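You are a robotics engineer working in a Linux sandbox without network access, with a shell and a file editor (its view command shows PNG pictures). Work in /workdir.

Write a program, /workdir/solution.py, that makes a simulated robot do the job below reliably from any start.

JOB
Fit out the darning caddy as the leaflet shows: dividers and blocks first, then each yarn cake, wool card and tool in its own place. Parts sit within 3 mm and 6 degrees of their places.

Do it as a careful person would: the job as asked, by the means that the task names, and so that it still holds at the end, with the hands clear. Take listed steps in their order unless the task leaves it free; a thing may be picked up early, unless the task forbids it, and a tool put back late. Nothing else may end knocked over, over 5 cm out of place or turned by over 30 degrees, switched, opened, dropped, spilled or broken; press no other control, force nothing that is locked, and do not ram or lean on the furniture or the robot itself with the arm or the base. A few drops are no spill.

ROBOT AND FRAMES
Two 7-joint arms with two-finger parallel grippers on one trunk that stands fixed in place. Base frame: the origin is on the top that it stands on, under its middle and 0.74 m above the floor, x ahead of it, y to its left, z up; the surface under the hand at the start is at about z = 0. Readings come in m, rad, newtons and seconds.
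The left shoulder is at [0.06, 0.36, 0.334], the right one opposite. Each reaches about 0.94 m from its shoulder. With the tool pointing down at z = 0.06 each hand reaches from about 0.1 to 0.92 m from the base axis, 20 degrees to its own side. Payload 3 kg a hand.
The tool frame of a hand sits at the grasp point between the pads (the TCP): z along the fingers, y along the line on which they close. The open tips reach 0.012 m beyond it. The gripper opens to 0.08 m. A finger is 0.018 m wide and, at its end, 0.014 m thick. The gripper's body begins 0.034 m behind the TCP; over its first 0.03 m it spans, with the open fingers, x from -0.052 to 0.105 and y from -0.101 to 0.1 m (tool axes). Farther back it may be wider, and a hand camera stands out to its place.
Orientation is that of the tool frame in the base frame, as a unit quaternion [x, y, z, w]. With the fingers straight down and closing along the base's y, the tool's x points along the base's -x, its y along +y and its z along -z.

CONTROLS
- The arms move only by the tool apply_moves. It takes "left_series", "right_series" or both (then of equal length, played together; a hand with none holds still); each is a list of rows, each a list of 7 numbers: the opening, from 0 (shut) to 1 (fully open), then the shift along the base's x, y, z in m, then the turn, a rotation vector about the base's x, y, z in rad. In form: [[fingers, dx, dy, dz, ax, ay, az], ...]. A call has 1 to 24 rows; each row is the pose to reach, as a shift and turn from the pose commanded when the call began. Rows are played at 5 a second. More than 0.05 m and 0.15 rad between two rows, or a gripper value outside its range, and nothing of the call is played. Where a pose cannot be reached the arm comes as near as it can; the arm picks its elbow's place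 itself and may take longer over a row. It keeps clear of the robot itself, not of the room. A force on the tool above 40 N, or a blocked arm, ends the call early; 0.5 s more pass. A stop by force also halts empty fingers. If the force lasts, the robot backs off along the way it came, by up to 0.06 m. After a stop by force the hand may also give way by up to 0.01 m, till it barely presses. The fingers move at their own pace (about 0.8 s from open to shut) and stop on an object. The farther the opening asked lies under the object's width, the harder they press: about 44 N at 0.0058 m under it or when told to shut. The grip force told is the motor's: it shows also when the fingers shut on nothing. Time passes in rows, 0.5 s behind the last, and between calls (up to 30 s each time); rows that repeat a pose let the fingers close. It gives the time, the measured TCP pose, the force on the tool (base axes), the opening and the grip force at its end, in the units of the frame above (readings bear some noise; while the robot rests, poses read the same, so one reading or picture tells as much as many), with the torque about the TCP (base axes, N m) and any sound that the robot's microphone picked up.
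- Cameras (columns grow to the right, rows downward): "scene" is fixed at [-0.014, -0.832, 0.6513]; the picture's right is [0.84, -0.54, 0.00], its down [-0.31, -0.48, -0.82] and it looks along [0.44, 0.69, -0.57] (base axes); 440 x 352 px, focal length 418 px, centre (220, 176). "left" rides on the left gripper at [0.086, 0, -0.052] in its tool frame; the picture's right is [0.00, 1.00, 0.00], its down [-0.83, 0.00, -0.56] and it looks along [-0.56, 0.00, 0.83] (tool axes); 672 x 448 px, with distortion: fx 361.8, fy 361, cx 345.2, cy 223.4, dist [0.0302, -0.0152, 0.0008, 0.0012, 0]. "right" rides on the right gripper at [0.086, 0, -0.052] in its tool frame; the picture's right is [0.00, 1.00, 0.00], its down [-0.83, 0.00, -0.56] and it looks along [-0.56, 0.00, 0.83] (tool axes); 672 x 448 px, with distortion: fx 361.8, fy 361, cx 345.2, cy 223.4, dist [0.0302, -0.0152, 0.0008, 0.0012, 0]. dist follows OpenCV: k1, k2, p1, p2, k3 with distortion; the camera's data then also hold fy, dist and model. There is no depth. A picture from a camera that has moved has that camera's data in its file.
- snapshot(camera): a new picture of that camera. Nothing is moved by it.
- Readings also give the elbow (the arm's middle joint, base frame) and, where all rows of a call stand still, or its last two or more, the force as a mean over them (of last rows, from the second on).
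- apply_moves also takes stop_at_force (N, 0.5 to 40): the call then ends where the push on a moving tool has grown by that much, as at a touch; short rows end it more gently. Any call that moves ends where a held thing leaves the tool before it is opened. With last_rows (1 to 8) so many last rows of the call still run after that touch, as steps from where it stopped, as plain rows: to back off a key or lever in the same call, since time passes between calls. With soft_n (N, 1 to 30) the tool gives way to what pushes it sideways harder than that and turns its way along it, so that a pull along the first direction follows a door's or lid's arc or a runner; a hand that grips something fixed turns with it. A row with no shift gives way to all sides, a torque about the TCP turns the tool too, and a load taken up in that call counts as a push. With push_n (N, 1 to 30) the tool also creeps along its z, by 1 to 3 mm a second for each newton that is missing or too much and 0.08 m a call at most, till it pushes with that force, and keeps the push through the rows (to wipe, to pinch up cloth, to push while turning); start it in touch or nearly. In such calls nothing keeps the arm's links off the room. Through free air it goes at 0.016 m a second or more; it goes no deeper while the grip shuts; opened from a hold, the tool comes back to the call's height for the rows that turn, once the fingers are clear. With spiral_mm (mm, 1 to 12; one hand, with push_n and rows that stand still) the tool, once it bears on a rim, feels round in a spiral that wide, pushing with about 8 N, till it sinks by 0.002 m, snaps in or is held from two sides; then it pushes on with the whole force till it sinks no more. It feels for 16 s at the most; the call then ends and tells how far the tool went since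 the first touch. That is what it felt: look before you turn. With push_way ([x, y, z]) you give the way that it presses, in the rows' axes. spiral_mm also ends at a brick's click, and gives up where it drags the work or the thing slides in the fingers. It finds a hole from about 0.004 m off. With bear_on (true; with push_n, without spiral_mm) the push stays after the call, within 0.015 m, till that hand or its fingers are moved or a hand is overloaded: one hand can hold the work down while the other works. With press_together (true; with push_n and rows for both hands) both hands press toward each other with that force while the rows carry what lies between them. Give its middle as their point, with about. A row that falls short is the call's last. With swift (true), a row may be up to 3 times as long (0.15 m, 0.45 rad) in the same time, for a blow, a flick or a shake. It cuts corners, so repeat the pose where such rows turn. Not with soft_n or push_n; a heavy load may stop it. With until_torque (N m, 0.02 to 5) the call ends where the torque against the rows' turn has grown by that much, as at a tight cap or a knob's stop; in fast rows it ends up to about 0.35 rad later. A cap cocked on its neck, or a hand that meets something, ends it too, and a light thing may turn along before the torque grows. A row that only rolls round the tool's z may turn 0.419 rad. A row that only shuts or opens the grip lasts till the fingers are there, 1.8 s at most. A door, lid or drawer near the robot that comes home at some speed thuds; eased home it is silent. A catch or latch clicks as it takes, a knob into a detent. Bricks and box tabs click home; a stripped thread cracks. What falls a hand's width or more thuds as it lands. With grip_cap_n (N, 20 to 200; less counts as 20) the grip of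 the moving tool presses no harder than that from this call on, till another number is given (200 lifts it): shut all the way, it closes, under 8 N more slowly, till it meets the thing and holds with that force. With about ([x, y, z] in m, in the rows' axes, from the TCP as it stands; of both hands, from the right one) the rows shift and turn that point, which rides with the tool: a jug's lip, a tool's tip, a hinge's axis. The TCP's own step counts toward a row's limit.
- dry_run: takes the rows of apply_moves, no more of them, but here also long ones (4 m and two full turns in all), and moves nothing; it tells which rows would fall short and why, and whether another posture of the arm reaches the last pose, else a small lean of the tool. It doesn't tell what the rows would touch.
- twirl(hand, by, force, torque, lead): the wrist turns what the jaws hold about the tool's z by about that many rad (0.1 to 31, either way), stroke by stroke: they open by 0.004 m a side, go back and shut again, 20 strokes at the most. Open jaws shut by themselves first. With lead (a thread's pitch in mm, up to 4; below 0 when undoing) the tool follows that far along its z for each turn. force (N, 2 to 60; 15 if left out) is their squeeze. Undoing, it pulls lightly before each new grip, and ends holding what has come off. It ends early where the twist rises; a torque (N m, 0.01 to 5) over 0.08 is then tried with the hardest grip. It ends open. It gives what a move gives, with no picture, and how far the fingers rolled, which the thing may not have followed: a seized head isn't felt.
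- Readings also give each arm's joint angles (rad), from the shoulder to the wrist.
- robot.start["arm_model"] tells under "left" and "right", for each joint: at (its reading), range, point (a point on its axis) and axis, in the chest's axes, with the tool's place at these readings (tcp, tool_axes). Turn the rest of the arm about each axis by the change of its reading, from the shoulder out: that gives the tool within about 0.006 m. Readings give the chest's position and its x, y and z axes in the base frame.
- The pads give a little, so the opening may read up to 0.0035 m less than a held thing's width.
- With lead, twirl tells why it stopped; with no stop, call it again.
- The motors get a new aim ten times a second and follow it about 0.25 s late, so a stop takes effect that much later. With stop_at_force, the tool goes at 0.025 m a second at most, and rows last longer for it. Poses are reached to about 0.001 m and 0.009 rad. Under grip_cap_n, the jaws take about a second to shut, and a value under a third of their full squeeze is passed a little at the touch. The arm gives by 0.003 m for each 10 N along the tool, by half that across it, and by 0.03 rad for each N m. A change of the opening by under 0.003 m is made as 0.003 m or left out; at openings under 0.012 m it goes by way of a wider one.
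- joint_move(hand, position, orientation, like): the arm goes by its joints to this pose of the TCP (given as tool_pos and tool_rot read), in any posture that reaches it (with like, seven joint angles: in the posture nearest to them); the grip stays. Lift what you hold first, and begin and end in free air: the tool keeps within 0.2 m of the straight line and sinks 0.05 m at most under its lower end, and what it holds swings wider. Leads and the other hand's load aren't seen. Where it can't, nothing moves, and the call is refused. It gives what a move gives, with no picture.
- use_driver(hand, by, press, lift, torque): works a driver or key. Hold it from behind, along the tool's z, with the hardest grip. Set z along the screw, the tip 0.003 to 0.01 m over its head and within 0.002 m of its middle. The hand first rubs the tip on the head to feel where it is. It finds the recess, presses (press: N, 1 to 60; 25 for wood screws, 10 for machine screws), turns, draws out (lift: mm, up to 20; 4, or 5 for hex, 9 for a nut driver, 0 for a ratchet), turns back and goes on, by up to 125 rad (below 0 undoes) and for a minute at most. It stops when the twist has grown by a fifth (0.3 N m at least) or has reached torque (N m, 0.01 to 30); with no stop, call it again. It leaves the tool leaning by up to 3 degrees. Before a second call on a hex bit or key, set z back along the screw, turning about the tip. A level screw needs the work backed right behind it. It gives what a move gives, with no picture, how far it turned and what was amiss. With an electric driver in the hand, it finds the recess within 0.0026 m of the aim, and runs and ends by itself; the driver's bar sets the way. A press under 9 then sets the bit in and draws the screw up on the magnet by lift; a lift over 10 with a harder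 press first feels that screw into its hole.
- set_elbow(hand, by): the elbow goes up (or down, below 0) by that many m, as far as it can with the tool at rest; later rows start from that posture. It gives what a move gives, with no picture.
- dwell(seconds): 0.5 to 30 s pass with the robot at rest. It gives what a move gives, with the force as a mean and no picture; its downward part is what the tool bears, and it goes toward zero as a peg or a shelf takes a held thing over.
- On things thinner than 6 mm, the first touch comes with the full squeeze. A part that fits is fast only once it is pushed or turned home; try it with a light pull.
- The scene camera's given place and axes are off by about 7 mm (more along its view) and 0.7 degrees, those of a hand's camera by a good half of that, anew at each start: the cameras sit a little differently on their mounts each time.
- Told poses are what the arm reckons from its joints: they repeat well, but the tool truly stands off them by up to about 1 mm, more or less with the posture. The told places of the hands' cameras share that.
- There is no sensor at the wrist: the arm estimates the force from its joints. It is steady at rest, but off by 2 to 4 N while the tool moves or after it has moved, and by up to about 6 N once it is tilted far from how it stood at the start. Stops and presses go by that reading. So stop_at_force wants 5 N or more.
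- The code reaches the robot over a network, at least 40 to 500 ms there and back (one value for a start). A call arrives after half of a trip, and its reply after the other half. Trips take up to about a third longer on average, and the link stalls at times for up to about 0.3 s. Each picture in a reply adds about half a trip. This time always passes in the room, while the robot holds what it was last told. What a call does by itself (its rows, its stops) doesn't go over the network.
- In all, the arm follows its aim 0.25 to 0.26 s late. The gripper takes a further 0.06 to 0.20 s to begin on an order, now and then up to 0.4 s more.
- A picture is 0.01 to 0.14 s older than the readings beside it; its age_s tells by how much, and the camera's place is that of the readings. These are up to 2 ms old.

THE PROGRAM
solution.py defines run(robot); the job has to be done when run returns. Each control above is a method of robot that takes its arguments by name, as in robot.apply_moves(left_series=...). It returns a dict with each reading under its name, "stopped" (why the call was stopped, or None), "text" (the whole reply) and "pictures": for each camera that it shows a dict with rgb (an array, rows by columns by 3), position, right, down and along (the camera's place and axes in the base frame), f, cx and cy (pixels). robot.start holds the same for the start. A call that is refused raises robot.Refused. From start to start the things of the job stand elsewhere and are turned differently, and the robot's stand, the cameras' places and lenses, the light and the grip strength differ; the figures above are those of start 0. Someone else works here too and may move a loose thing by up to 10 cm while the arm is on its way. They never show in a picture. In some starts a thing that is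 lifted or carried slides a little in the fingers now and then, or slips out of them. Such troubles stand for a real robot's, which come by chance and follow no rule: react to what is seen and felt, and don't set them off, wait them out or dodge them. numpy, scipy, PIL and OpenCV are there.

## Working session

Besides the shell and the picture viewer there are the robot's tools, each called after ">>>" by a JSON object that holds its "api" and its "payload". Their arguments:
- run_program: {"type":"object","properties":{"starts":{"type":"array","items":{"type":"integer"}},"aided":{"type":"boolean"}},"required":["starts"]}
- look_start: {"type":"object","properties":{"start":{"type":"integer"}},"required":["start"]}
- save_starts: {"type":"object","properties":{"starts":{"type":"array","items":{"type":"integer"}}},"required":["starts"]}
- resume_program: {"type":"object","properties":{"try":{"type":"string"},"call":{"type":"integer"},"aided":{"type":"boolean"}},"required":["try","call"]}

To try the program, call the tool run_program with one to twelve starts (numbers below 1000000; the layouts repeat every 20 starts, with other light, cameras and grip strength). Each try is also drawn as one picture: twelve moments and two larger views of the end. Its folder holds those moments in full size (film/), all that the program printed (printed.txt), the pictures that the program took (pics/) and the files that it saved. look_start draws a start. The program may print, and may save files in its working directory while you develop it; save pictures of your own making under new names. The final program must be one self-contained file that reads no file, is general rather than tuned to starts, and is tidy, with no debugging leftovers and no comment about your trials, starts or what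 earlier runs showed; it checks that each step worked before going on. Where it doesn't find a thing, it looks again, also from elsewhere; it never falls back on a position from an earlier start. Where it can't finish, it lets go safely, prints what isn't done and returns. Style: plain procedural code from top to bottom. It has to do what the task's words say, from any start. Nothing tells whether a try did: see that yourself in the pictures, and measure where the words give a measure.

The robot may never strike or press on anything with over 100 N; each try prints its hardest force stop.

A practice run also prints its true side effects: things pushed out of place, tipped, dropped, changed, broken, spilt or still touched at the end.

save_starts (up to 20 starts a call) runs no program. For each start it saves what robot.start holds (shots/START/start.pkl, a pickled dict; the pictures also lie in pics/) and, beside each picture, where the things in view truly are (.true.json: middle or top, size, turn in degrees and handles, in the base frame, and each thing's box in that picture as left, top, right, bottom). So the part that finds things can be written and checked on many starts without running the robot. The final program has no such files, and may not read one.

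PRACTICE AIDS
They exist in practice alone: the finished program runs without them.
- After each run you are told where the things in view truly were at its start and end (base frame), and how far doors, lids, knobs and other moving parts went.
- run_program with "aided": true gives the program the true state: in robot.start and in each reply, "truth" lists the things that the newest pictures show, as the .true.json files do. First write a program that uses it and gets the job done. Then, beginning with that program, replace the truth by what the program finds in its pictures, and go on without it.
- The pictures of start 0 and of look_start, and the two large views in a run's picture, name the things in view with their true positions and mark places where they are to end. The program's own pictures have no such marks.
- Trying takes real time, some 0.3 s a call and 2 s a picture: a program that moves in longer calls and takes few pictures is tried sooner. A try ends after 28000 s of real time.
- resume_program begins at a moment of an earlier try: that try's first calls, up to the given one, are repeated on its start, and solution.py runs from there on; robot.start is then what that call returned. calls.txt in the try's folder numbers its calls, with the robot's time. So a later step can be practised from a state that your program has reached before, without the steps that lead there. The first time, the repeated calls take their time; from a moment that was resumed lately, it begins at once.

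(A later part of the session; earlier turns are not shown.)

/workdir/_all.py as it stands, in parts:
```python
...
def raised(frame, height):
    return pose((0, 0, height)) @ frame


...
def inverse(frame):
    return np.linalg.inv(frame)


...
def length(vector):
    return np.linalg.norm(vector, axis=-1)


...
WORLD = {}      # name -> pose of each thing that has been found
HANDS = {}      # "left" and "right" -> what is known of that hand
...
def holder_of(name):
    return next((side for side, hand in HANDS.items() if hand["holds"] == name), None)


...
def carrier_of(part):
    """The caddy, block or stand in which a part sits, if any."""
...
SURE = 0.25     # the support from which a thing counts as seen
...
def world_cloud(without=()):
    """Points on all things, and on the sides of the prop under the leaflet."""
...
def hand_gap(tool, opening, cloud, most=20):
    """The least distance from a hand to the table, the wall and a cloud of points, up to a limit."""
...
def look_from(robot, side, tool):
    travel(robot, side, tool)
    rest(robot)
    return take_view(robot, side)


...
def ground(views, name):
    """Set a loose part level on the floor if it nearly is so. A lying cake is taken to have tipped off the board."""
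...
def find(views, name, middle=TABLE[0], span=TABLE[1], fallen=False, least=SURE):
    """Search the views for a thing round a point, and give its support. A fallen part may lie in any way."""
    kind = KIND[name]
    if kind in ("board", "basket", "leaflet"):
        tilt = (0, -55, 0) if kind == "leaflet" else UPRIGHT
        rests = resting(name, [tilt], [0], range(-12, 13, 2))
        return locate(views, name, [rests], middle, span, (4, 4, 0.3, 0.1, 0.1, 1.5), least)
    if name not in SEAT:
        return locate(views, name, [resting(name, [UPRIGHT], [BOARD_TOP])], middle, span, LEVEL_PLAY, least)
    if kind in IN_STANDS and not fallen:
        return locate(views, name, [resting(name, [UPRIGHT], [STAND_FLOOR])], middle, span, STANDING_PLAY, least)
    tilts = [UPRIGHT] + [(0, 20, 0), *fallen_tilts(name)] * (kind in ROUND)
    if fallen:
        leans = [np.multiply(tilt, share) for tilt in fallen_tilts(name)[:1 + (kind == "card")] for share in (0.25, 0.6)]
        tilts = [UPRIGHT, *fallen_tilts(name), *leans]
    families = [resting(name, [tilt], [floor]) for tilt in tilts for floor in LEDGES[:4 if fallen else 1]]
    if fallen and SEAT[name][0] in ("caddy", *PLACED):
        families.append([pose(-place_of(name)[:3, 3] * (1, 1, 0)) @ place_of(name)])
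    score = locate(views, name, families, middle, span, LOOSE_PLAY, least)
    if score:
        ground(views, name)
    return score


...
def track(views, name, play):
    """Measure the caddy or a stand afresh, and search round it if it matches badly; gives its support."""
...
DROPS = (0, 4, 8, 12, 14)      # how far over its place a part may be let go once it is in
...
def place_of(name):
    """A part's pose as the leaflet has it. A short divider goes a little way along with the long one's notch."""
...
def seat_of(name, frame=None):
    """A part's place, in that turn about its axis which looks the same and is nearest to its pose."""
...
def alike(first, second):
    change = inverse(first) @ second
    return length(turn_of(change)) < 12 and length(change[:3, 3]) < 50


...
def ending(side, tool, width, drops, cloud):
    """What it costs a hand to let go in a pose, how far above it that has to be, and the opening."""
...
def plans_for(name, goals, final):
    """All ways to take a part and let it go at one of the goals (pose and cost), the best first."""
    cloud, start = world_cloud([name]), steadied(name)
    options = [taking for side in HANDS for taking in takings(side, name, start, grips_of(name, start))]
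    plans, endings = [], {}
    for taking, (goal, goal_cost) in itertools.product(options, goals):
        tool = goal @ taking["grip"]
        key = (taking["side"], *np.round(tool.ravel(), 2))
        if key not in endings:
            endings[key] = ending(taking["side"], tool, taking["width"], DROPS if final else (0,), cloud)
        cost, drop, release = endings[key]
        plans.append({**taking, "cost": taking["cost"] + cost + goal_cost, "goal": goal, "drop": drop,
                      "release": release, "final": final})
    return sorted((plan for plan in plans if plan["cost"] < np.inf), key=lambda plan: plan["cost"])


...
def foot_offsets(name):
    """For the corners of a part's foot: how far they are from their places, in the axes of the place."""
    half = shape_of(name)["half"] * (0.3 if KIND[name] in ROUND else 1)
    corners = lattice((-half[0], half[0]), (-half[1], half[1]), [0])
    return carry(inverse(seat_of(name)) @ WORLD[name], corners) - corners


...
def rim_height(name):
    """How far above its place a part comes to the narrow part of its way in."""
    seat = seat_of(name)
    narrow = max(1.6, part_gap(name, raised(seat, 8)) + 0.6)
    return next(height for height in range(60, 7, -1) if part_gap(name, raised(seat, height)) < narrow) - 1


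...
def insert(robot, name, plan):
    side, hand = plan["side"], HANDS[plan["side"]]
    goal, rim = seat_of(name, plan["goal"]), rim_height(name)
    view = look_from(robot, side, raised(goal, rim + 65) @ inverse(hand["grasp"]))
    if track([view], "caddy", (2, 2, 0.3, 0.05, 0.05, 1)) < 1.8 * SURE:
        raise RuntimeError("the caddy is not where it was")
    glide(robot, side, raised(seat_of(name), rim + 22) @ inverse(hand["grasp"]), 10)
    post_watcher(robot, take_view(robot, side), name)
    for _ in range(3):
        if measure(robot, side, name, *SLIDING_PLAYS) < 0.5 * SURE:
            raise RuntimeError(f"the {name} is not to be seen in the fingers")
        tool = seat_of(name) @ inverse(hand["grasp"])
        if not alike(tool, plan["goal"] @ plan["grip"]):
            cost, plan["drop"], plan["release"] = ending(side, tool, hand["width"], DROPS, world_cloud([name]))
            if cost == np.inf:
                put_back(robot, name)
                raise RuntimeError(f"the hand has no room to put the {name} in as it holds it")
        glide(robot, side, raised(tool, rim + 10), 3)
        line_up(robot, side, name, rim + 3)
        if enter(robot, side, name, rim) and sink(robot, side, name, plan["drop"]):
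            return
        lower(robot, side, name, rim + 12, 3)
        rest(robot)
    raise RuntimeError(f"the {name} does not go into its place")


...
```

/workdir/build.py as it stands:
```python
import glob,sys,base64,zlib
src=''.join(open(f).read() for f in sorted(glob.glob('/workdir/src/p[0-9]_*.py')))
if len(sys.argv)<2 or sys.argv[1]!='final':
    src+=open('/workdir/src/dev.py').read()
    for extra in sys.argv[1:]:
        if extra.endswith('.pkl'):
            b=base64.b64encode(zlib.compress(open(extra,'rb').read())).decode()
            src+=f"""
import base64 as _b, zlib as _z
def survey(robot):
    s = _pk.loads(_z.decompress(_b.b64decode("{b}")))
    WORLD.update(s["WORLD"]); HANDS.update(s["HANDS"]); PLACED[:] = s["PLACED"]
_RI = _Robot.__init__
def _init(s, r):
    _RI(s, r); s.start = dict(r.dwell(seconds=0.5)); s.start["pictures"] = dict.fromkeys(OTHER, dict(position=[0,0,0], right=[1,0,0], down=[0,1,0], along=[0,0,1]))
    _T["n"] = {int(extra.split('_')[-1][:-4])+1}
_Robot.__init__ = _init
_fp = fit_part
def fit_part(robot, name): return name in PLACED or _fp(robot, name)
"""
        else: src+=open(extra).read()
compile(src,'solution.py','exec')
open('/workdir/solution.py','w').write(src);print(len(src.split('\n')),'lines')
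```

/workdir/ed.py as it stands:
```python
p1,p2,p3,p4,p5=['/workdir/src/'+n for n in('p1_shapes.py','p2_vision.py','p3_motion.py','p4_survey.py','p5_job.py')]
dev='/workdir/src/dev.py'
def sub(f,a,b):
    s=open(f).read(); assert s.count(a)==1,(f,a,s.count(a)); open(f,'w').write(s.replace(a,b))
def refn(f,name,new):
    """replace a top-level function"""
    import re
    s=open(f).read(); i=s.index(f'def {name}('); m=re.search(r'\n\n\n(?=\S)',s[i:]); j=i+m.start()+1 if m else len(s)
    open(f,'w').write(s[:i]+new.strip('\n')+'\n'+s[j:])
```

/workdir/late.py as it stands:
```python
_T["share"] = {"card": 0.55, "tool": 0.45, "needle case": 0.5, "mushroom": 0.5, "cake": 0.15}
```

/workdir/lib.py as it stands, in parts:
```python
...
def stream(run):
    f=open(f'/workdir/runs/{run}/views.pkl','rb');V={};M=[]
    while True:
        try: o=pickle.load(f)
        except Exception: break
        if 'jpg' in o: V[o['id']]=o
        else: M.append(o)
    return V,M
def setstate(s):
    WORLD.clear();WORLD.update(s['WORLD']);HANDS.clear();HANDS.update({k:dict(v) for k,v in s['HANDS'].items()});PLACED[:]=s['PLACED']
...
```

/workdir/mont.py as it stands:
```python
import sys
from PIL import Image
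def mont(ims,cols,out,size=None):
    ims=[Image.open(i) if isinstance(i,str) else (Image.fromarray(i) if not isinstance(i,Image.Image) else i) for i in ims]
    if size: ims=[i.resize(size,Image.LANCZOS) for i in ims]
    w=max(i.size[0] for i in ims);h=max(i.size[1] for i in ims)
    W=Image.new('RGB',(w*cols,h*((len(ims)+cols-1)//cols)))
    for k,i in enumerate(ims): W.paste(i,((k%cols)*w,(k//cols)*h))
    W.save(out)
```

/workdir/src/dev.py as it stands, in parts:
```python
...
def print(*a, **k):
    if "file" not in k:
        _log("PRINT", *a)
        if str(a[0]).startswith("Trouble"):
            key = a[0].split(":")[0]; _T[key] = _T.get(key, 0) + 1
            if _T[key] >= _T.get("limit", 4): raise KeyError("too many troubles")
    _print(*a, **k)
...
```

```bash
cd /workdir && awk '/PART teal cake/{f=1} /PART red cake/{f=0} f' runs/030_start104/trace.txt | grep -v dry_run | cut -c1-220 | head -70
```

```text
[308 561s] PART teal cake
[308 561s] NOTE mislead caddy [3.0, -12.0, 0.0, 0.0, 0.0, 8.0]
[312 583s] PLAN teal cake [417.6 453.9 9.0 yaw -67.4 tilt 0.0] left cost 1.1 open 73.0 rel 63.0 drop 0 final True grip [0.0, 0.0, 44.5] pitch 0 take [370.0, 15.0, 53.0, -30.0, 0.0, 0.0] leave [477.0, -47.0, 61.0, -66.0, 
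[315 588s]   still teal cake True [418.4 454.8 8.9 yaw -67.8 tilt 0.0] v87 s=0.62
[319 596s]   took op 47.300000000000004
[319 596s]   rim 25
[322 602s]   caddy check 0.19
[322 602s]   find caddy True [355.8 19.4 9.1 yaw -0.0 tilt 0.1] 0.76 v 88 1
[322 602s]   caddy check 0.76
[328 614s]   watcher [437.0, -159.0, 238.0] [32.0, 0.0, -25.0]
[330 614s]   grasp v90 s=0.66 moved [0.1, 0.6, 1.8] [0.2, -1.7, -0.0]
[330 614s]   meas v90 s=0.66 dx=0.05 dy=[0.95, 0.95] z=[48.5, 48.9] tilt=1.5 F=[-0.3, 0.9, 0.2] lag=[0.2, -0.1, -0.0] op=47.3 cad=[355.8, 19.5, 8.8],-0.06 gr=[0.8, -0.6, 42.8]
[335 621s]   meas v92 s=0.57 dx=-0.05 dy=[0.4, 0.4] z=[28.0, 28.0] tilt=0.4 F=[0.5, 0.0, 0.8] lag=[0.5, -0.5, 0.1] op=47.3 cad=[355.7, 19.4, 8.8],-0.06 gr=[0.6, -0.6, 42.9]
[339 626s]   meas v94 s=0.44 dx=-0.01 dy=[-0.19, -0.19] z=[22.3, 22.0] tilt=1.1 F=[0.4, -0.9, 0.8] lag=[0.1, -0.2, 0.1] op=47.3 cad=[355.8, 19.7, 8.9],-0.10 gr=[0.4, -0.3, 42.6]
[340 629s]   reply apply_moves stopped in row 4 (left hand): the force on the tool changed by as much as was asked; the commanded pose now lies on the row's line, as far along as the tool got
[341 631s]   wiggle 1.0
[345 637s]   meas v96 s=0.44 dx=-0.63 dy=[0.0, -0.0] z=[25.3, 24.7] tilt=1.9 F=[2.5, 0.4, 5.3] lag=[0.2, 0.2, 2.1] op=47.3 cad=[355.7, 19.8, 9.2],-0.07 gr=[0.2, -0.6, 37.6]
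[346 640s]   reply apply_moves stopped in row 3 (left hand): the force on the tool changed by as much as was asked; the commanded pose now lies on the row's line, as far along as the tool got
[347 641s]   wiggle 1.6
[351 647s]   meas v98 s=0.41 dx=-0.75 dy=[0.19, 0.19] z=[24.9, 24.3] tilt=2.1 F=[2.7, 0.4, 5.1] lag=[0.1, 0.6, 1.9] op=47.3 cad=[355.7, 20.0, 9.4],-0.07 gr=[0.2, -0.6, 37.9]
[352 651s]   reply apply_moves stopped in row 3 (left hand): the force on the tool changed by as much as was asked; the commanded pose now lies on the row's line, as far along as the tool got
[352 651s]   sunk False 0 24.7 F [0.4, -0.6, 1.8]
[356 654s]   grasp v100 s=0.63 moved [0.0, -0.3, -4.1] [-0.4, -0.4, 0.1]
[356 654s]   meas v100 s=0.65 dx=-0.36 dy=[-0.32, -0.32] z=[32.7, 32.2] tilt=1.5 F=[0.7, -0.4, -1.6] lag=[-0.4, 0.1, -0.5] op=47.3 cad=[355.5, 19.7, 9.0],-0.09 gr=[0.3, -0.6, 42.3]
[361 660s]   meas v102 s=0.58 dx=-0.24 dy=[0.39, 0.39] z=[27.7, 27.7] tilt=0.1 F=[1.2, -1.1, -0.6] lag=[0.1, -0.1, -0.6] op=47.3 cad=[355.8, 19.7, 8.9],-0.11 gr=[0.6, -0.7, 42.9]
[365 665s]   meas v104 s=0.45 dx=0.07 dy=[0.38, 0.38] z=[22.1, 22.2] tilt=0.3 F=[0.9, -0.1, -0.3] lag=[-0.0, 0.2, -0.7] op=47.3 cad=[355.8, 19.9, 9.0],-0.09 gr=[0.3, -0.6, 42.5]
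[366 668s]   reply apply_moves stopped in row 4 (left hand): the force on the tool changed by as much as was asked; the commanded pose now lies on the row's line, as far along as the tool got
[367 670s]   wiggle 1.0
[371 676s]   meas v106 s=0.48 dx=-0.32 dy=[0.61, 0.61] z=[25.4, 25.4] tilt=0.3 F=[2.8, 0.3, 4.8] lag=[-0.1, 0.1, 2.2] op=47.3 cad=[355.8, 19.6, 8.9],-0.09 gr=[0.2, -0.9, 37.2]
[372 679s]   reply apply_moves stopped in row 3 (left hand): the force on the tool changed by as much as was asked; the commanded pose now lies on the row's line, as far along as the tool got
[373 681s]   wiggle 1.6
[377 687s]   meas v108 s=0.45 dx=0.06 dy=[0.65, 0.65] z=[25.4, 25.4] tilt=0.1 F=[-0.2, 0.4, 5.9] lag=[-0.2, 0.1, 1.8] op=47.3 cad=[355.8, 19.6, 9.0],-0.08 gr=[0.2, -1.0, 37.0]
[378 690s]   reply apply_moves stopped in row 3 (left hand): the force on the tool changed by as much as was asked; the commanded pose now lies on the row's line, as far along as the tool got
[378 690s]   sunk False 0 25.5 F [0.7, -0.7, 2.6]
[382 693s]   grasp v110 s=0.63 moved [-0.1, -0.4, -5.6] [-0.4, -0.3, -0.0]
[382 693s]   meas v110 s=0.64 dx=0.49 dy=[0.23, 0.23] z=[31.5, 31.6] tilt=0.4 F=[1.5, 0.3, -0.7] lag=[-0.7, 0.4, 0.1] op=47.3 cad=[355.9, 19.7, 8.9],-0.11 gr=[0.7, -0.9, 42.7]
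[387 699s]   meas v112 s=0.59 dx=0.12 dy=[-0.55, -0.55] z=[27.9, 28.0] tilt=0.4 F=[1.6, 0.0, 0.6] lag=[-0.8, 1.0, -0.2] op=47.3 cad=[355.9, 19.7, 8.9],-0.13 gr=[0.8, -1.0, 42.5]
[391 704s]   meas v114 s=0.45 dx=0.26 dy=[0.2, 0.2] z=[22.6, 22.8] tilt=0.5 F=[0.0, 0.6, 0.2] lag=[-0.7, 0.1, 0.3] op=47.3 cad=[355.8, 19.8, 9.2],-0.11 gr=[0.6, -0.7, 42.1]
[392 708s]   reply apply_moves stopped in row 4 (left hand): the force on the tool changed by as much as was asked; the commanded pose now lies on the row's line, as far along as the tool got
[393 709s]   wiggle 1.0
[397 715s]   meas v116 s=0.35 dx=-0.12 dy=[0.33, 0.33] z=[21.4, 21.5] tilt=0.1 F=[0.8, -0.5, 4.9] lag=[0.5, 0.1, 2.0] op=47.3 cad=[355.9, 19.9, 9.2],-0.08 gr=[0.6, -0.5, 41.3]
[398 719s]   reply apply_moves stopped in row 3 (left hand): the force on the tool changed by as much as was asked; the commanded pose now lies on the row's line, as far along as the tool got
[399 720s]   wiggle 1.6
[403 726s]   meas v118 s=0.38 dx=0.03 dy=[0.35, 0.35] z=[21.8, 21.8] tilt=0.4 F=[0.3, 0.1, 5.2] lag=[-0.2, -0.9, 2.1] op=47.3 cad=[355.7, 19.5, 9.2],-0.12 gr=[0.3, -0.7, 40.9]
[404 730s]   reply apply_moves stopped in row 3 (left hand): the force on the tool changed by as much as was asked; the commanded pose now lies on the row's line, as far along as the tool got
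[404 730s]   sunk False 0 21.8 F [-0.2, 0.2, 1.5]
[406 733s] PRINT Trouble with the teal cake: the teal cake does not go into its place.
[422 764s] NOTE again teal cake True [340.0, 640.0, 333.0] tilt 0 
[422 764s]   rim 25
[429 788s]   caddy check 0.78
[434 797s]   watcher [388.0, -165.0, 238.0] [14.0, -0.0, -25.0]
[436 797s]   grasp v126 s=0.65 moved [0.0, -0.1, -2.5] [-0.1, -0.4, 0.0]
[436 797s]   meas v126 s=0.65 dx=-0.10 dy=[0.24, 0.24] z=[44.3, 44.3] tilt=0.4 F=[1.1, 0.9, -0.4] lag=[-0.0, -0.2, -0.1] op=47.3 cad=[355.7, 19.7, 9.0],-0.09 gr=[0.6, -0.6, 43.3]
[441 804s]   meas v128 s=0.56 dx=0.06 dy=[0.34, 0.34] z=[28.5, 28.5] tilt=0.3 F=[0.6, 0.2, 0.2] lag=[0.4, 0.3, 0.1] op=47.3 cad=[355.7, 19.6, 9.2],-0.12 gr=[0.6, -0.7, 43.1]
[445 809s]   meas v130 s=0.47 dx=0.18 dy=[0.28, 0.28] z=[22.5, 22.5] tilt=0.3 F=[0.4, 0.8, 0.7] lag=[0.2, -0.1, -0.1] op=47.3 cad=[355.6, 19.6, 8.9],-0.09 gr=[0.7, -0.4, 42.8]
[446 812s]   reply apply_moves stopped in row 4 (left hand): the force on the tool changed by as much as was asked; the commanded pose now lies on the row's line, as far along as the tool got
[447 813s]   wiggle 1.0
[451 819s]   meas v132 s=0.49 dx=0.11 dy=[0.73, 0.73] z=[17.3, 17.3] tilt=0.3 F=[1.9, 1.5, 5.0] lag=[0.0, -0.4, 1.9] op=47.3 cad=[355.8, 19.6, 9.1],-0.08 gr=[0.6, -0.8, 45.5]
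[452 822s]   reply apply_moves stopped in row 3 (left hand): the force on the tool changed by as much as was asked; the commanded pose now lies on the row's line, as far along as the tool got
[453 824s]   wiggle 1.6
[457 830s]   meas v134 s=0.49 dx=-0.09 dy=[0.61, 0.61] z=[17.4, 17.4] tilt=0.1 F=[1.6, 1.3, 4.3] lag=[-0.2, 1.1, 2.4] op=47.3 cad=[355.7, 19.8, 9.2],-0.03 gr=[0.5, -0.8, 45.5]
[458 832s]   reply apply_moves stopped in row 3 (left hand): the force on the tool changed by as much as was asked; the commanded pose now lies on the row's line, as far along as the tool got
[458 832s]   sunk False 0 17.0 F [-0.6, 0.6, 1.0]
[462 836s]   grasp v136 s=0.63 moved [-0.4, -0.5, 2.5] [-0.3, 0.0, -0.0]
[462 836s]   meas v136 s=0.63 dx=0.07 dy=[0.25, 0.25] z=[39.2, 39.1] tilt=0.3 F=[0.2, 0.3, -1.2] lag=[-0.6, 0.8, -0.4] op=47.3 cad=[355.8, 19.8, 9.0],-0.08 gr=[0.7, -0.5, 43.1]
[467 842s]   meas v138 s=0.58 dx=0.02 dy=[0.6, 0.6] z=[28.3, 28.5] tilt=0.6 F=[1.1, 0.7, -0.6] lag=[-0.5, 0.5, 0.4] op=47.3 cad=[355.9, 19.7, 9.1],-0.15 gr=[0.8, -0.8, 43.2]
[471 847s]   meas v140 s=0.52 dx=0.17 dy=[0.15, 0.15] z=[19.3, 19.6] tilt=0.9 F=[0.7, 1.0, 0.5] lag=[-0.3, 0.8, -0.1] op=47.3 cad=[355.8, 19.6, 9.2],-0.09 gr=[0.9, -0.8, 45.1]
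[472 850s]   reply apply_moves stopped in row 3 (left hand): the force on the tool changed by as much as was asked; the commanded pose now lies on the row's line, as far along as the tool got
[473 851s]   wiggle 1.0
[477 857s]   meas v142 s=0.50 dx=0.07 dy=[0.4, 0.4] z=[17.5, 17.7] tilt=0.8 F=[2.2, 0.1, 4.5] lag=[-0.1, -0.3, 1.9] op=47.3 cad=[355.9, 19.7, 9.1],-0.10 gr=[1.2, -0.8, 45.5]
```

```bash
cd /workdir && awk '/PART blue card/{f=1} /DONE blue/{f=0} f' runs/030_start119/trace.txt | grep -v dry_run | cut -c1-220 | head -70; grep -h "mislead\|PART" runs/030_start119/trace.txt runs/030_start104/trace.txt | cut -c1-100
```

```text
[731 1436s] PART blue card
[731 1436s] NOTE mislead card stand [10.0, 36.0, 0.0, 0.0, 0.0, 7.0]
[731 1436s] NOTE mislead caddy [24.0, 16.0, 0.0, 0.0, 0.0, 6.0]
[735 1444s] PLAN blue card [442.4 -314.5 12.2 yaw -82.9 tilt 2.2] right cost 4.1 open 27.0 rel 17.0 drop 12 final True grip [0.0, 0.0, 64.0] pitch 0 take [385.0, 7.0, 76.0, 45.0, 0.0, -0.0] leave [453.0, 62.0, 105.0, -11
[738 1450s]   still blue card False [442.4 -314.5 12.2 yaw -82.9 tilt 2.2] v205 s=0.00
[738 1450s] PRINT Trouble with the blue card: the blue card is not where it was.
[765 1500s]   find card stand True [422.8 -283.9 8.9 yaw -0.1 tilt 0.0] 0.94 v 206 8
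[765 1500s]   find blue card True [423.2 -349.3 13.3 yaw -90.5 tilt 3.2] 0.85 v 206 8
[777 1538s]   find blue card True [421.5 -349.6 9.2 yaw -89.7 tilt 0.1] 0.71 v 214 3
[777 1538s] NOTE confirm blue card True [421.0, -350.0, 40.0] tilt 0 
[777 1538s] NOTE again blue card True [421.0, -350.0, 40.0] tilt 0 
[779 1538s] PLAN blue card [421.5 -349.6 9.2 yaw -89.7 tilt 0.1] right cost 5.3 open 27.0 rel 17.0 drop 12 final True grip [0.0, 0.0, 64.0] pitch 0 take [362.0, 2.0, 73.0, 44.0, 0.0, 0.0] leave [436.0, 64.0, 106.0, -19.0
[782 1554s]   still blue card True [424.6 -349.5 8.2 yaw -90.8 tilt 5.7] v217 s=0.70
[786 1562s]   took op 5.6
[786 1562s]   rim 20
[790 1570s]   caddy check 0.61
[790 1570s]   find caddy True [313.0 -28.3 8.9 yaw 0.1 tilt 0.0] 0.35 v 218 1
[790 1570s]   caddy check 0.36
[799 1585s]   watcher [413.0, 125.0, 259.0] [-71.0, -0.0, -25.0]
[801 1585s]   grasp v220 s=0.50 moved [0.2, -0.7, 7.9] [0.7, -0.6, -0.2]
[801 1585s]   meas v220 s=0.49 dx=1.36 dy=[-0.64, -0.8] z=[49.1, 49.8] tilt=1.3 F=[0.8, 0.7, -0.1] lag=[0.2, -0.5, -0.7] op=5.6 cad=[303.0, -28.6, 9.1],0.00 gr=[0.4, 1.4, 56.1]
[806 1594s]   meas v222 s=0.43 dx=0.14 dy=[-0.21, 0.07] z=[23.1, 23.2] tilt=0.5 F=[1.9, -1.6, 0.5] lag=[0.1, -0.2, -0.6] op=5.6 cad=[303.0, -28.7, 9.0],0.01 gr=[0.2, 1.7, 55.9]
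[810 1600s]   meas v224 s=0.41 dx=1.16 dy=[-0.1, 0.47] z=[17.6, 18.2] tilt=1.0 F=[0.5, -0.5, 3.6] lag=[0.1, -0.2, 0.3] op=5.6 cad=[302.9, -28.5, 8.9],-0.04 gr=[0.2, 1.7, 55.8]
[811 1604s]   reply apply_moves stopped in row 3 (right hand): the force on the tool changed by as much as was asked; the commanded pose now lies on the row's line, as far along as the tool got
[812 1605s]   wiggle 1.0
[816 1611s]   meas v226 s=0.45 dx=1.47 dy=[-0.53, -0.01] z=[16.9, 17.7] tilt=1.3 F=[1.3, -1.5, 6.1] lag=[-0.2, 0.1, 1.7] op=5.6 cad=[302.8, -28.7, 8.9],-0.05 gr=[0.3, 1.7, 56.0]
[817 1614s]   reply apply_moves stopped in row 3 (right hand): the force on the tool changed by as much as was asked; the commanded pose now lies on the row's line, as far along as the tool got
[818 1616s]   wiggle 1.6
[822 1622s]   meas v228 s=0.43 dx=1.37 dy=[-0.31, 0.22] z=[16.5, 17.5] tilt=1.5 F=[1.2, -2.7, 6.4] lag=[-0.1, 0.1, 1.7] op=5.6 cad=[302.9, -28.6, 9.0],-0.06 gr=[0.3, 1.7, 56.2]
[823 1625s]   reply apply_moves stopped in row 3 (right hand): the force on the tool changed by as much as was asked; the commanded pose now lies on the row's line, as far along as the tool got
[823 1625s]   sunk False 12 17.3 F [0.9, -0.1, 4.6]
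[827 1629s]   grasp v230 s=0.35 moved [-0.9, -0.2, -0.5] [0.0, 0.1, 0.1]
[827 1629s]   meas v230 s=0.35 dx=0.99 dy=[-0.92, -0.5] z=[30.0, 30.8] tilt=1.3 F=[0.9, -0.6, 0.7] lag=[-0.8, -0.6, -0.6] op=5.6 cad=[302.7, -28.5, 9.2],-0.02 gr=[1.0, 2.0, 56.9]
[832 1635s]   meas v232 s=0.39 dx=-0.24 dy=[-0.2, -0.31] z=[23.8, 23.7] tilt=0.0 F=[0.4, -0.6, 0.1] lag=[-0.2, -0.4, -0.4] op=5.6 cad=[302.8, -28.4, 9.0],-0.03 gr=[0.7, 2.0, 56.6]
[836 1642s]   meas v234 s=0.38 dx=1.14 dy=[0.1, 0.12] z=[18.9, 19.2] tilt=0.7 F=[0.3, -3.4, 4.2] lag=[0.2, -0.9, 1.2] op=5.6 cad=[302.8, -28.7, 8.9],-0.05 gr=[0.5, 2.0, 56.2]
[836 1642s]   wiggle 1.0
[840 1650s]   meas v236 s=0.42 dx=1.59 dy=[-0.48, -0.44] z=[17.7, 18.1] tilt=0.8 F=[1.3, -0.6, 2.5] lag=[-0.4, -0.9, 0.1] op=5.6 cad=[302.7, -28.5, 8.9],-0.06 gr=[0.3, 2.0, 56.3]
[841 1654s]   reply apply_moves stopped in row 3 (right hand): the force on the tool changed by as much as was asked; the commanded pose now lies on the row's line, as far along as the tool got
[842 1655s]   wiggle 1.0
[846 1662s]   meas v238 s=0.43 dx=1.82 dy=[-0.23, -0.25] z=[16.7, 17.4] tilt=1.2 F=[0.6, -2.7, 6.0] lag=[-0.4, 0.3, 1.6] op=5.6 cad=[302.5, -28.4, 8.9],-0.09 gr=[0.1, 2.1, 56.4]
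[847 1666s]   reply apply_moves stopped in row 3 (right hand): the force on the tool changed by as much as was asked; the commanded pose now lies on the row's line, as far along as the tool got
[848 1667s]   wiggle 1.6
[852 1673s]   meas v240 s=0.40 dx=1.64 dy=[-0.38, -0.08] z=[16.7, 17.4] tilt=1.1 F=[0.0, -1.1, 6.9] lag=[0.2, 0.0, 1.8] op=5.6 cad=[302.9, -28.4, 8.9],-0.12 gr=[0.3, 1.9, 56.5]
[853 1677s]   reply apply_moves stopped in row 3 (right hand): the force on the tool changed by as much as was asked; the commanded pose now lies on the row's line, as far along as the tool got
[853 1677s]   sunk False 12 17.2 F [-0.1, -2.6, 5.2]
[857 1680s]   grasp v242 s=0.34 moved [-1.3, 0.2, -0.1] [0.4, 1.1, -0.2]
[857 1680s]   meas v242 s=0.35 dx=0.18 dy=[-0.23, -0.11] z=[30.8, 30.5] tilt=0.2 F=[1.8, -0.9, 0.8] lag=[-0.9, 0.2, -1.2] op=5.6 cad=[302.8, -28.0, 8.9],-0.08 gr=[0.5, 2.1, 56.7]
[862 1687s]   meas v244 s=0.40 dx=0.02 dy=[-0.83, -0.66] z=[23.1, 23.4] tilt=0.8 F=[0.3, -0.5, -0.2] lag=[-0.8, 0.0, -0.5] op=5.6 cad=[302.7, -28.1, 8.9],-0.10 gr=[0.5, 2.1, 56.6]
[866 1693s]   meas v246 s=0.40 dx=0.18 dy=[-0.01, 0.01] z=[22.7, 22.8] tilt=0.5 F=[1.7, 0.0, -0.1] lag=[-0.6, -0.2, -0.8] op=5.6 cad=[302.8, -28.2, 8.9],-0.10 gr=[0.7, 2.0, 56.5]
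[870 1699s]   meas v248 s=0.42 dx=1.37 dy=[0.15, 0.25] z=[16.9, 17.5] tilt=1.2 F=[1.7, 0.1, 2.7] lag=[-0.4, -0.7, -0.5] op=5.6 cad=[302.6, -28.2, 9.0],-0.10 gr=[0.6, 2.1, 56.6]
[871 1703s]   reply apply_moves stopped in row 3 (right hand): the force on the tool changed by as much as was asked; the commanded pose now lies on the row's line, as far along as the tool got
[872 1704s]   wiggle 1.0
[876 1710s]   meas v250 s=0.38 dx=1.81 dy=[-0.09, 0.06] z=[15.5, 16.8] tilt=1.9 F=[1.9, -1.2, 5.0] lag=[-0.9, 0.6, 0.7] op=5.6 cad=[302.7, -28.1, 9.0],-0.14 gr=[0.6, 1.9, 56.2]
[877 1714s]   reply apply_moves stopped in row 3 (right hand): the force on the tool changed by as much as was asked; the commanded pose now lies on the row's line, as far along as the tool got
[878 1716s]   wiggle 1.6
[882 1722s]   meas v252 s=0.38 dx=1.55 dy=[-0.61, -0.42] z=[15.0, 16.3] tilt=2.0 F=[0.2, -0.8, 6.3] lag=[-0.4, -0.1, 1.1] op=5.6 cad=[302.7, -28.2, 9.1],-0.14 gr=[0.7, 2.0, 56.5]
[883 1726s]   reply apply_moves stopped in row 2 (right hand): the force on the tool changed by as much as was asked; the commanded pose now lies on the row's line, as far along as the tool got
[883 1726s]   sunk False 12 16.6 F [0.9, -0.6, 5.9]
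[885 1729s] PRINT Trouble with the blue card: the blue card does not go into its place.
[901 1762s] NOTE again blue card True [340.0, -639.0, 322.0] tilt 3 
[901 1762s]   rim 20
[907 1782s]   caddy check 0.62
[907 1782s]   find caddy True [303.0 -27.7 9.2 yaw 0.0 tilt 0.1] 0.63 v 258 1
[907 1782s]   caddy check 0.63
[915 1796s]   watcher [319.0, 152.0, 223.0] [-36.0, -0.0, -25.0]
[917 1796s]   grasp v260 s=0.56 moved [-2.7, 0.1, -1.4] [-0.2, 2.8, -0.2]
[917 1796s]   meas v260 s=0.55 dx=-2.35 dy=[-0.01, -0.26] z=[39.7, 36.5] tilt=3.8 F=[-0.6, -0.7, 1.5] lag=[0.0, -0.7, -2.3] op=5.6 cad=[302.8, -28.0, 8.9],-0.11 gr=[-0.0, 1.7, 58.5]
[922 1802s]   meas v262 s=0.37 dx=0.33 dy=[-0.03, 0.1] z=[22.7, 23.2] tilt=0.9 F=[-0.1, -0.3, 1.4] lag=[-0.2, -0.2, -1.7] op=5.6 cad=[302.8, -28.0, 9.1],-0.13 gr=[-0.4, 1.6, 58.3]
[926 1807s]   meas v264 s=0.40 dx=1.44 dy=[0.25, 0.33] z=[16.2, 16.9] tilt=1.3 F=[1.0, -1.7, 0.5] lag=[0.1, -0.7, -2.5] op=5.6 cad=[302.6, -28.0, 9.1],-0.16 gr=[-0.8, 1.9, 57.9]
[927 1810s]   reply apply_moves stopped in row 3 (right hand): the force on the tool changed by as much as was asked; the commanded pose now lies on the row's line, as far along as the tool got
[57 107s] PART long divider
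[57 107s] NOTE mislead rack [22.0, -40.0, 0.0, 0.0, 0.0, -1.0]
[156 328s] PART left short divider
[194 390s] PART right short divider
[194 390s] NOTE mislead mushroom [-56.0, -66.0, 0.0, 0.0, 0.0, -17.0]
[194 390s] NOTE mislead caddy [-45.0, 31.0, 0.0, 0.0, 0.0, 6.0]
[236 456s] PART slotted block
[282 533s] PART drilled block
[282 533s] NOTE mislead drilled block [-22.0, -10.0, 0.0, 0.0, 0.0, -13.0]
[371 716s] PART teal cake
[404 780s] PART red cake
[404 780s] NOTE mislead red cake [-44.0, 83.0, 0.0, 0.0, 0.0, -9.0]
[495 997s] PART yellow cake
[539 1093s] PART mushroom
[539 1093s] NOTE mislead caddy [-15.0, -0.0, 0.0, 0.0, 0.0, -2.0]
[582 1170s] PART green card
[636 1252s] PART pink card
[636 1252s] NOTE mislead card stand [33.0, -45.0, 0.0, 0.0, 0.0, -11.0]
[731 1436s] PART blue card
[731 1436s] NOTE mislead card stand [10.0, 36.0, 0.0, 0.0, 0.0, 7.0]
[731 1436s] NOTE mislead caddy [24.0, 16.0, 0.0, 0.0, 0.0, 6.0]
[933 1816s] PART latch hook
[986 1895s] PART crochet hook
[1033 1970s] PART loom pick
[1077 2047s] PART needle case
[57 106s] PART long divider
[102 196s] PART left short divider
[102 196s] NOTE mislead caddy [-6.0, 40.0, 0.0, 0.0, 0.0, -9.0]
[144 264s] PART right short divider
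[183 326s] PART slotted block
[183 326s] NOTE mislead slotted block [-49.0, 79.0, 0.0, 0.0, 0.0, -20.0]
[183 326s] NOTE mislead yellow cake [36.0, 34.0, 0.0, 0.0, 0.0, -19.0]
[270 498s] PART drilled block
[308 561s] PART teal cake
[308 561s] NOTE mislead caddy [3.0, -12.0, 0.0, 0.0, 0.0, 8.0]
[704 1269s] PART red cake
[704 1269s] NOTE mislead caddy [26.0, -24.0, 0.0, 0.0, 0.0, -8.0]
[741 1355s] PART yellow cake
[741 1355s] NOTE mislead mushroom [-36.0, -8.0, 0.0, 0.0, 0.0, -37.0]
[780 1440s] PART mushroom
[955 1782s] PART green card
[1001 1851s] PART pink card
[1036 1895s] PART blue card
[1068 1938s] PART latch hook
[1103 1987s] PART crochet hook
[1103 1987s] NOTE mislead tool stand [-22.0, 16.0, 0.0, 0.0, 0.0, -12.0]
[1187 2148s] PART loom pick
[1225 2212s] PART needle case
[1225 2212s] NOTE mislead tool stand [-32.0, -51.0, 0.0, 0.0, 0.0, -5.0]
[1225 2212s] NOTE mislead caddy [-5.0, 19.0, 0.0, 0.0, 0.0, 8.0]
```

```bash
cd /workdir && cat > t8.py <<'EOF'
from lib import *
for run in sorted(glob.glob('runs/02[78]_*')+glob.glob('runs/030_*')):
    run=run[5:]
    V,M=stream(run); seen=set(); out=[]
    for m in M:
        if not m['tag'].startswith('measure'): continue
        name=m['tag'][8:]; setstate(m); side=holder_of(name)
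        if not side: continue
        hand=HANDS[side]; plan=hand['plan']
        if foot_offsets(name)[:,2].mean()<rim_height(name)+8: continue
        tool=seat_of(name)@inverse(hand['grasp']); cloud=world_cloud([name])
        g0=hand_gap(raised(tool,plan['drop']),hand['width'],cloud); g3=hand_gap(raised(tool,plan['drop']+3),hand['width'],cloud)
        if g0<0.5 and name not in seen: out.append(f"{name} v{m['ids'][0]} {g0:.1f}/{g3:.1f} alike={alike(tool,plan['goal']@plan['grip'])} new={ending(side,tool,hand['width'],DROPS,cloud)[1:]} old={plan['drop']}"); seen.add(name)
    print(run,out,flush=True)
EOF
python3 t8.py
```

```text
027_start100 []
027_start103 ['teal cake v89 0.2/3.2 alike=True new=(4, 63.0) old=0', 'yellow cake v109 0.1/3.0 alike=True new=(4, 63.0) old=0']
027_start105 ['teal cake v77 -0.4/2.6 alike=True new=(4, 63.0) old=0', 'red cake v89 0.2/3.2 alike=True new=(4, 57.0) old=0', 'yellow cake v99 -0.4/2.6 alike=True new=(4, 63.0) old=0']
027_start106 []
027_start108 ['yellow cake v99 0.5/3.5 alike=True new=(4, 63.0) old=0']
027_start111 []
027_start112 ['teal cake v73 -0.3/2.5 alike=True new=(4, 63.0) old=0', 'yellow cake v93 -1.4/1.6 alike=True new=(4, 53.0) old=0']
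027_start118 ['teal cake v70 -1.1/1.9 alike=True new=(4, 63.0) old=0', 'red cake v80 -0.3/2.7 alike=True new=(4, 63.0) old=0', 'yellow cake v90 -1.1/1.9 alike=True new=(4, 63.0) old=0']
028_start101 ['yellow cake v100 0.3/2.7 alike=True new=(4, 53.0) old=0']
028_start102 ['teal cake v70 0.2/2.4 alike=True new=(4, 63.0) old=0', 'yellow cake v90 0.4/2.4 alike=True new=(12, 53.0) old=0']
028_start104 []
028_start106 []
028_start107 []
028_start114 ['yellow cake v110 0.2/3.2 alike=True new=(4, 63.0) old=0']
028_start123 []
028_start128 ['teal cake v79 0.3/2.2 alike=True new=(4, 63.0) old=0']
030_start104 ['teal cake v90 -3.2/-3.2 alike=True new=(None, None) old=0', 'yellow cake v229 0.2/2.4 alike=True new=(4, 53.0) old=0', 'needle case v382 -0.6/-0.6 alike=True new=(None, None) old=0']
030_start110 ['yellow cake v124 -0.3/2.7 alike=True new=(4, 63.0) old=0']
030_start113 ['teal cake v90 -0.1/1.8 alike=True new=(4, 63.0) old=0', 'yellow cake v124 -0.2/2.7 alike=True new=(4, 53.0) old=0']
030_start115 ['yellow cake v115 0.4/3.4 alike=True new=(4, 63.0) old=0']
030_start117 []
030_start119 ['teal cake v106 0.3/1.7 alike=True new=(4, 63.0) old=0', 'yellow cake v140 -0.1/2.9 alike=True new=(4, 57.0) old=0', 'blue card v230 0.1/0.2 alike=True new=(None, None) old=12']
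```

```bash
cd /workdir && python3 - <<'EOF'
from ed import *
sub(p4, '''    if score:
        ground(views, name)
    return score''', '''    if score and not carrier_of(name):
        ground(views, name)
    return score''')
sub(p5, '''"goal": goal, "drop": drop,
                      "release": release, "final": final})''', '''"goal": goal, "drop": drop,
                      "release": release, "final": final, "caddy": WORLD["caddy"]})''')
sub(p5, '''    goal, rim = seat_of(name, plan["goal"]), rim_height(name)
    view = look_from(robot, side, raised(goal, rim + 65) @ inverse(hand["grasp"]))
    if track([view], "caddy", (2, 2, 0.3, 0.05, 0.05, 1)) < 1.8 * SURE:
        raise RuntimeError("the caddy is not where it was")
''', '''    goal, rim = seat_of(name, WORLD["caddy"] @ inverse(plan["caddy"]) @ plan["goal"]), rim_height(name)
    view = look_from(robot, side, raised(goal, rim + 65) @ inverse(hand["grasp"]))
    if track([view], "caddy", (2, 2, 0.3, 0.05, 0.05, 1)) < 1.8 * SURE or length((goal - place_of(name))[:3, 3]) > 8:
        raise RuntimeError("the caddy is not where it was")
''')
sub(p5, '''        tool = seat_of(name) @ inverse(hand["grasp"])
        if not alike(tool, plan["goal"] @ plan["grip"]):
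            cost, plan["drop"], plan["release"] = ending(side, tool, hand["width"], DROPS, world_cloud([name]))
''', '''        tool, cloud = seat_of(name) @ inverse(hand["grasp"]), world_cloud([name])
        cramped = hand_gap(raised(tool, plan["drop"] + 3), hand["width"], cloud) < 0.6
        if cramped or not alike(tool, plan["goal"] @ plan["grip"]):
            cost, plan["drop"], plan["release"] = ending(side, tool, hand["width"], DROPS, cloud)
''')
EOF
awk '/PART mushroom/{f=1} /DONE mushroom/{f=0} f' runs/030_start104/trace.txt | grep -v dry_run | cut -c1-220 | head -40
```

```text
[780 1440s] PART mushroom
[784 1453s] PLAN mushroom [327.0 -380.2 8.9 yaw -112.1 tilt 0.0] right cost 2.0 open 43.0 rel 33.0 drop 0 final True grip [0.0, 0.0, 66.0] pitch 30 take [268.0, -4.0, 75.0, -55.0, -0.0, 30.0] leave [462.0, 55.0, 83.0, 65
[788 1463s]   still mushroom False [327.0 -380.2 8.9 yaw -112.1 tilt 0.0] v237 s=0.01
[788 1463s] PRINT Trouble with the mushroom: the mushroom is not where it was.
[815 1509s]   find mushroom True [343.8 -411.5 8.9 yaw -82.7 tilt 0.0] 0.69 v 238 8
[827 1535s]   find mushroom True [344.0 -411.3 9.0 yaw -1.2 tilt 0.0] 0.63 v 246 3
[827 1535s] NOTE confirm mushroom True [344.0, -411.0, 51.0] tilt 0 
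[827 1535s] NOTE again mushroom True [344.0, -411.0, 51.0] tilt 0 
[829 1535s] PLAN mushroom [344.0 -411.3 9.0 yaw -1.2 tilt 0.0] right cost 1.6 open 43.0 rel 33.0 drop 0 final True grip [0.0, 0.0, 66.0] pitch 20 take [289.0, -10.0, 75.0, -36.0, 0.0, 20.0] leave [462.0, 55.0, 84.0, 71.0
[832 1555s]   still mushroom False [344.0 -411.3 9.0 yaw -1.2 tilt 0.0] v249 s=0.00
[832 1555s] PRINT Trouble with the mushroom: the mushroom is not where it was.
[859 1601s]   find mushroom True [394.2 -373.5 9.0 yaw -70.2 tilt 0.0] 0.68 v 250 8
[871 1629s]   find mushroom True [394.4 -373.2 9.1 yaw -1.8 tilt 0.0] 0.59 v 258 3
[871 1629s] NOTE confirm mushroom True [394.0, -373.0, 51.0] tilt 0 
[871 1629s] NOTE again mushroom True [394.0, -373.0, 51.0] tilt 0 
[873 1629s] PLAN mushroom [394.4 -373.2 9.1 yaw -1.8 tilt 0.0] right cost 1.0 open 43.0 rel 33.0 drop 0 final True grip [0.0, 0.0, 66.0] pitch 10 take [335.0, -2.0, 75.0, -30.0, -0.0, 10.0] leave [462.0, 55.0, 84.0, 78.0
[877 1652s]   still mushroom True [394.1 -373.2 9.2 yaw -2.2 tilt 0.1] v261 s=0.68
[881 1660s]   took op 18.700000000000003
[881 1660s]   rim 21
[885 1669s]   caddy check 0.69
[885 1669s]   find caddy True [352.6 20.5 8.8 yaw -0.1 tilt 0.1] 0.68 v 262 1
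[885 1669s]   caddy check 0.68
[891 1682s]   watcher [451.0, 153.0, 235.0] [-62.0, -0.0, -25.0]
[893 1682s]   grasp v264 s=0.66 moved [5.1, 1.0, -0.7] [0.0, -0.8, 0.0]
[893 1682s]   meas v264 s=0.68 dx=6.15 dy=[0.81, 0.81] z=[42.2, 42.4] tilt=1.1 F=[-2.9, 0.8, 1.6] lag=[-0.7, 0.2, 0.1] op=18.6 cad=[352.4, 20.2, 9.0],-0.12 gr=[-4.1, -1.0, 66.9]
[898 1689s]   meas v266 s=0.52 dx=1.35 dy=[0.5, 0.49] z=[23.7, 24.3] tilt=1.9 F=[-4.0, 2.1, 0.9] lag=[-1.0, 1.0, 0.1] op=18.6 cad=[352.3, 20.5, 9.0],-0.09 gr=[-3.5, -0.9, 67.3]
[902 1694s]   meas v268 s=0.56 dx=-0.31 dy=[-0.01, -0.01] z=[23.5, 23.4] tilt=0.0 F=[-2.2, 2.1, 2.0] lag=[-0.6, 0.7, -0.1] op=18.6 cad=[352.4, 20.3, 9.0],-0.08 gr=[-3.5, -1.0, 67.7]
[906 1698s]   meas v270 s=0.52 dx=-0.45 dy=[0.01, 0.01] z=[18.8, 18.8] tilt=0.2 F=[-1.9, 2.4, 2.0] lag=[-0.3, 0.5, 0.5] op=18.6 cad=[352.4, 20.3, 9.2],-0.11 gr=[-3.5, -0.9, 67.2]
[907 1703s]   sunk True 0 -0.5 F [-2.0, 2.0, 2.2]
[913 1709s]   meas v272 s=0.67 dx=2.01 dy=[0.25, 0.25] z=[1.2, 1.0] tilt=0.9 F=[-2.5, 1.2, 0.5] lag=[-1.2, 0.1, -0.5] op=32.5 cad=[352.4, 20.5, 8.9],-0.07
[917 1725s] PLAN mushroom [322.4 20.8 18.0 yaw -0.1 tilt 0.9] left cost 0.4 open 43.0 rel 33.0 drop 0 final True grip [0.0, 0.0, 66.0] pitch 0 take [430.0, -52.0, 84.0, -83.0, 0.0, 0.0] leave [428.0, -52.0, 83.0, -83.0, 
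[920 1731s]   still mushroom True [324.7 19.4 18.0 yaw -0.0 tilt 0.9] v274 s=0.43
[924 1738s]   took op 18.599999999999998
[924 1738s]   rim 21
[927 1742s]   caddy check 0.74
[927 1742s]   find caddy True [355.4 19.2 9.1 yaw -0.2 tilt 0.1] 0.74 v 275 1
[927 1742s]   caddy check 0.74
[933 1755s]   watcher [371.0, -158.0, 236.0] [27.0, 0.0, -25.0]
[935 1755s]   grasp v277 s=0.73 moved [-0.3, -0.4, 1.6] [-0.1, 0.5, 0.1]
[935 1755s]   meas v277 s=0.74 dx=-0.04 dy=[0.15, 0.15] z=[43.7, 43.6] tilt=0.4 F=[0.4, 0.7, 0.2] lag=[0.1, 0.6, -0.6] op=18.6 cad=[355.1, 19.4, 9.2],-0.26 gr=[-0.1, 0.3, 64.6]
```

```bash
cd /workdir && cat first5.py; python3 build.py drop.py late.py
```

```text
_T["share"] = 0.9
_fit_part = fit_part
def fit_part(robot, name):
    return "cake" not in name and _fit_part(robot, name)
2137 lines
```

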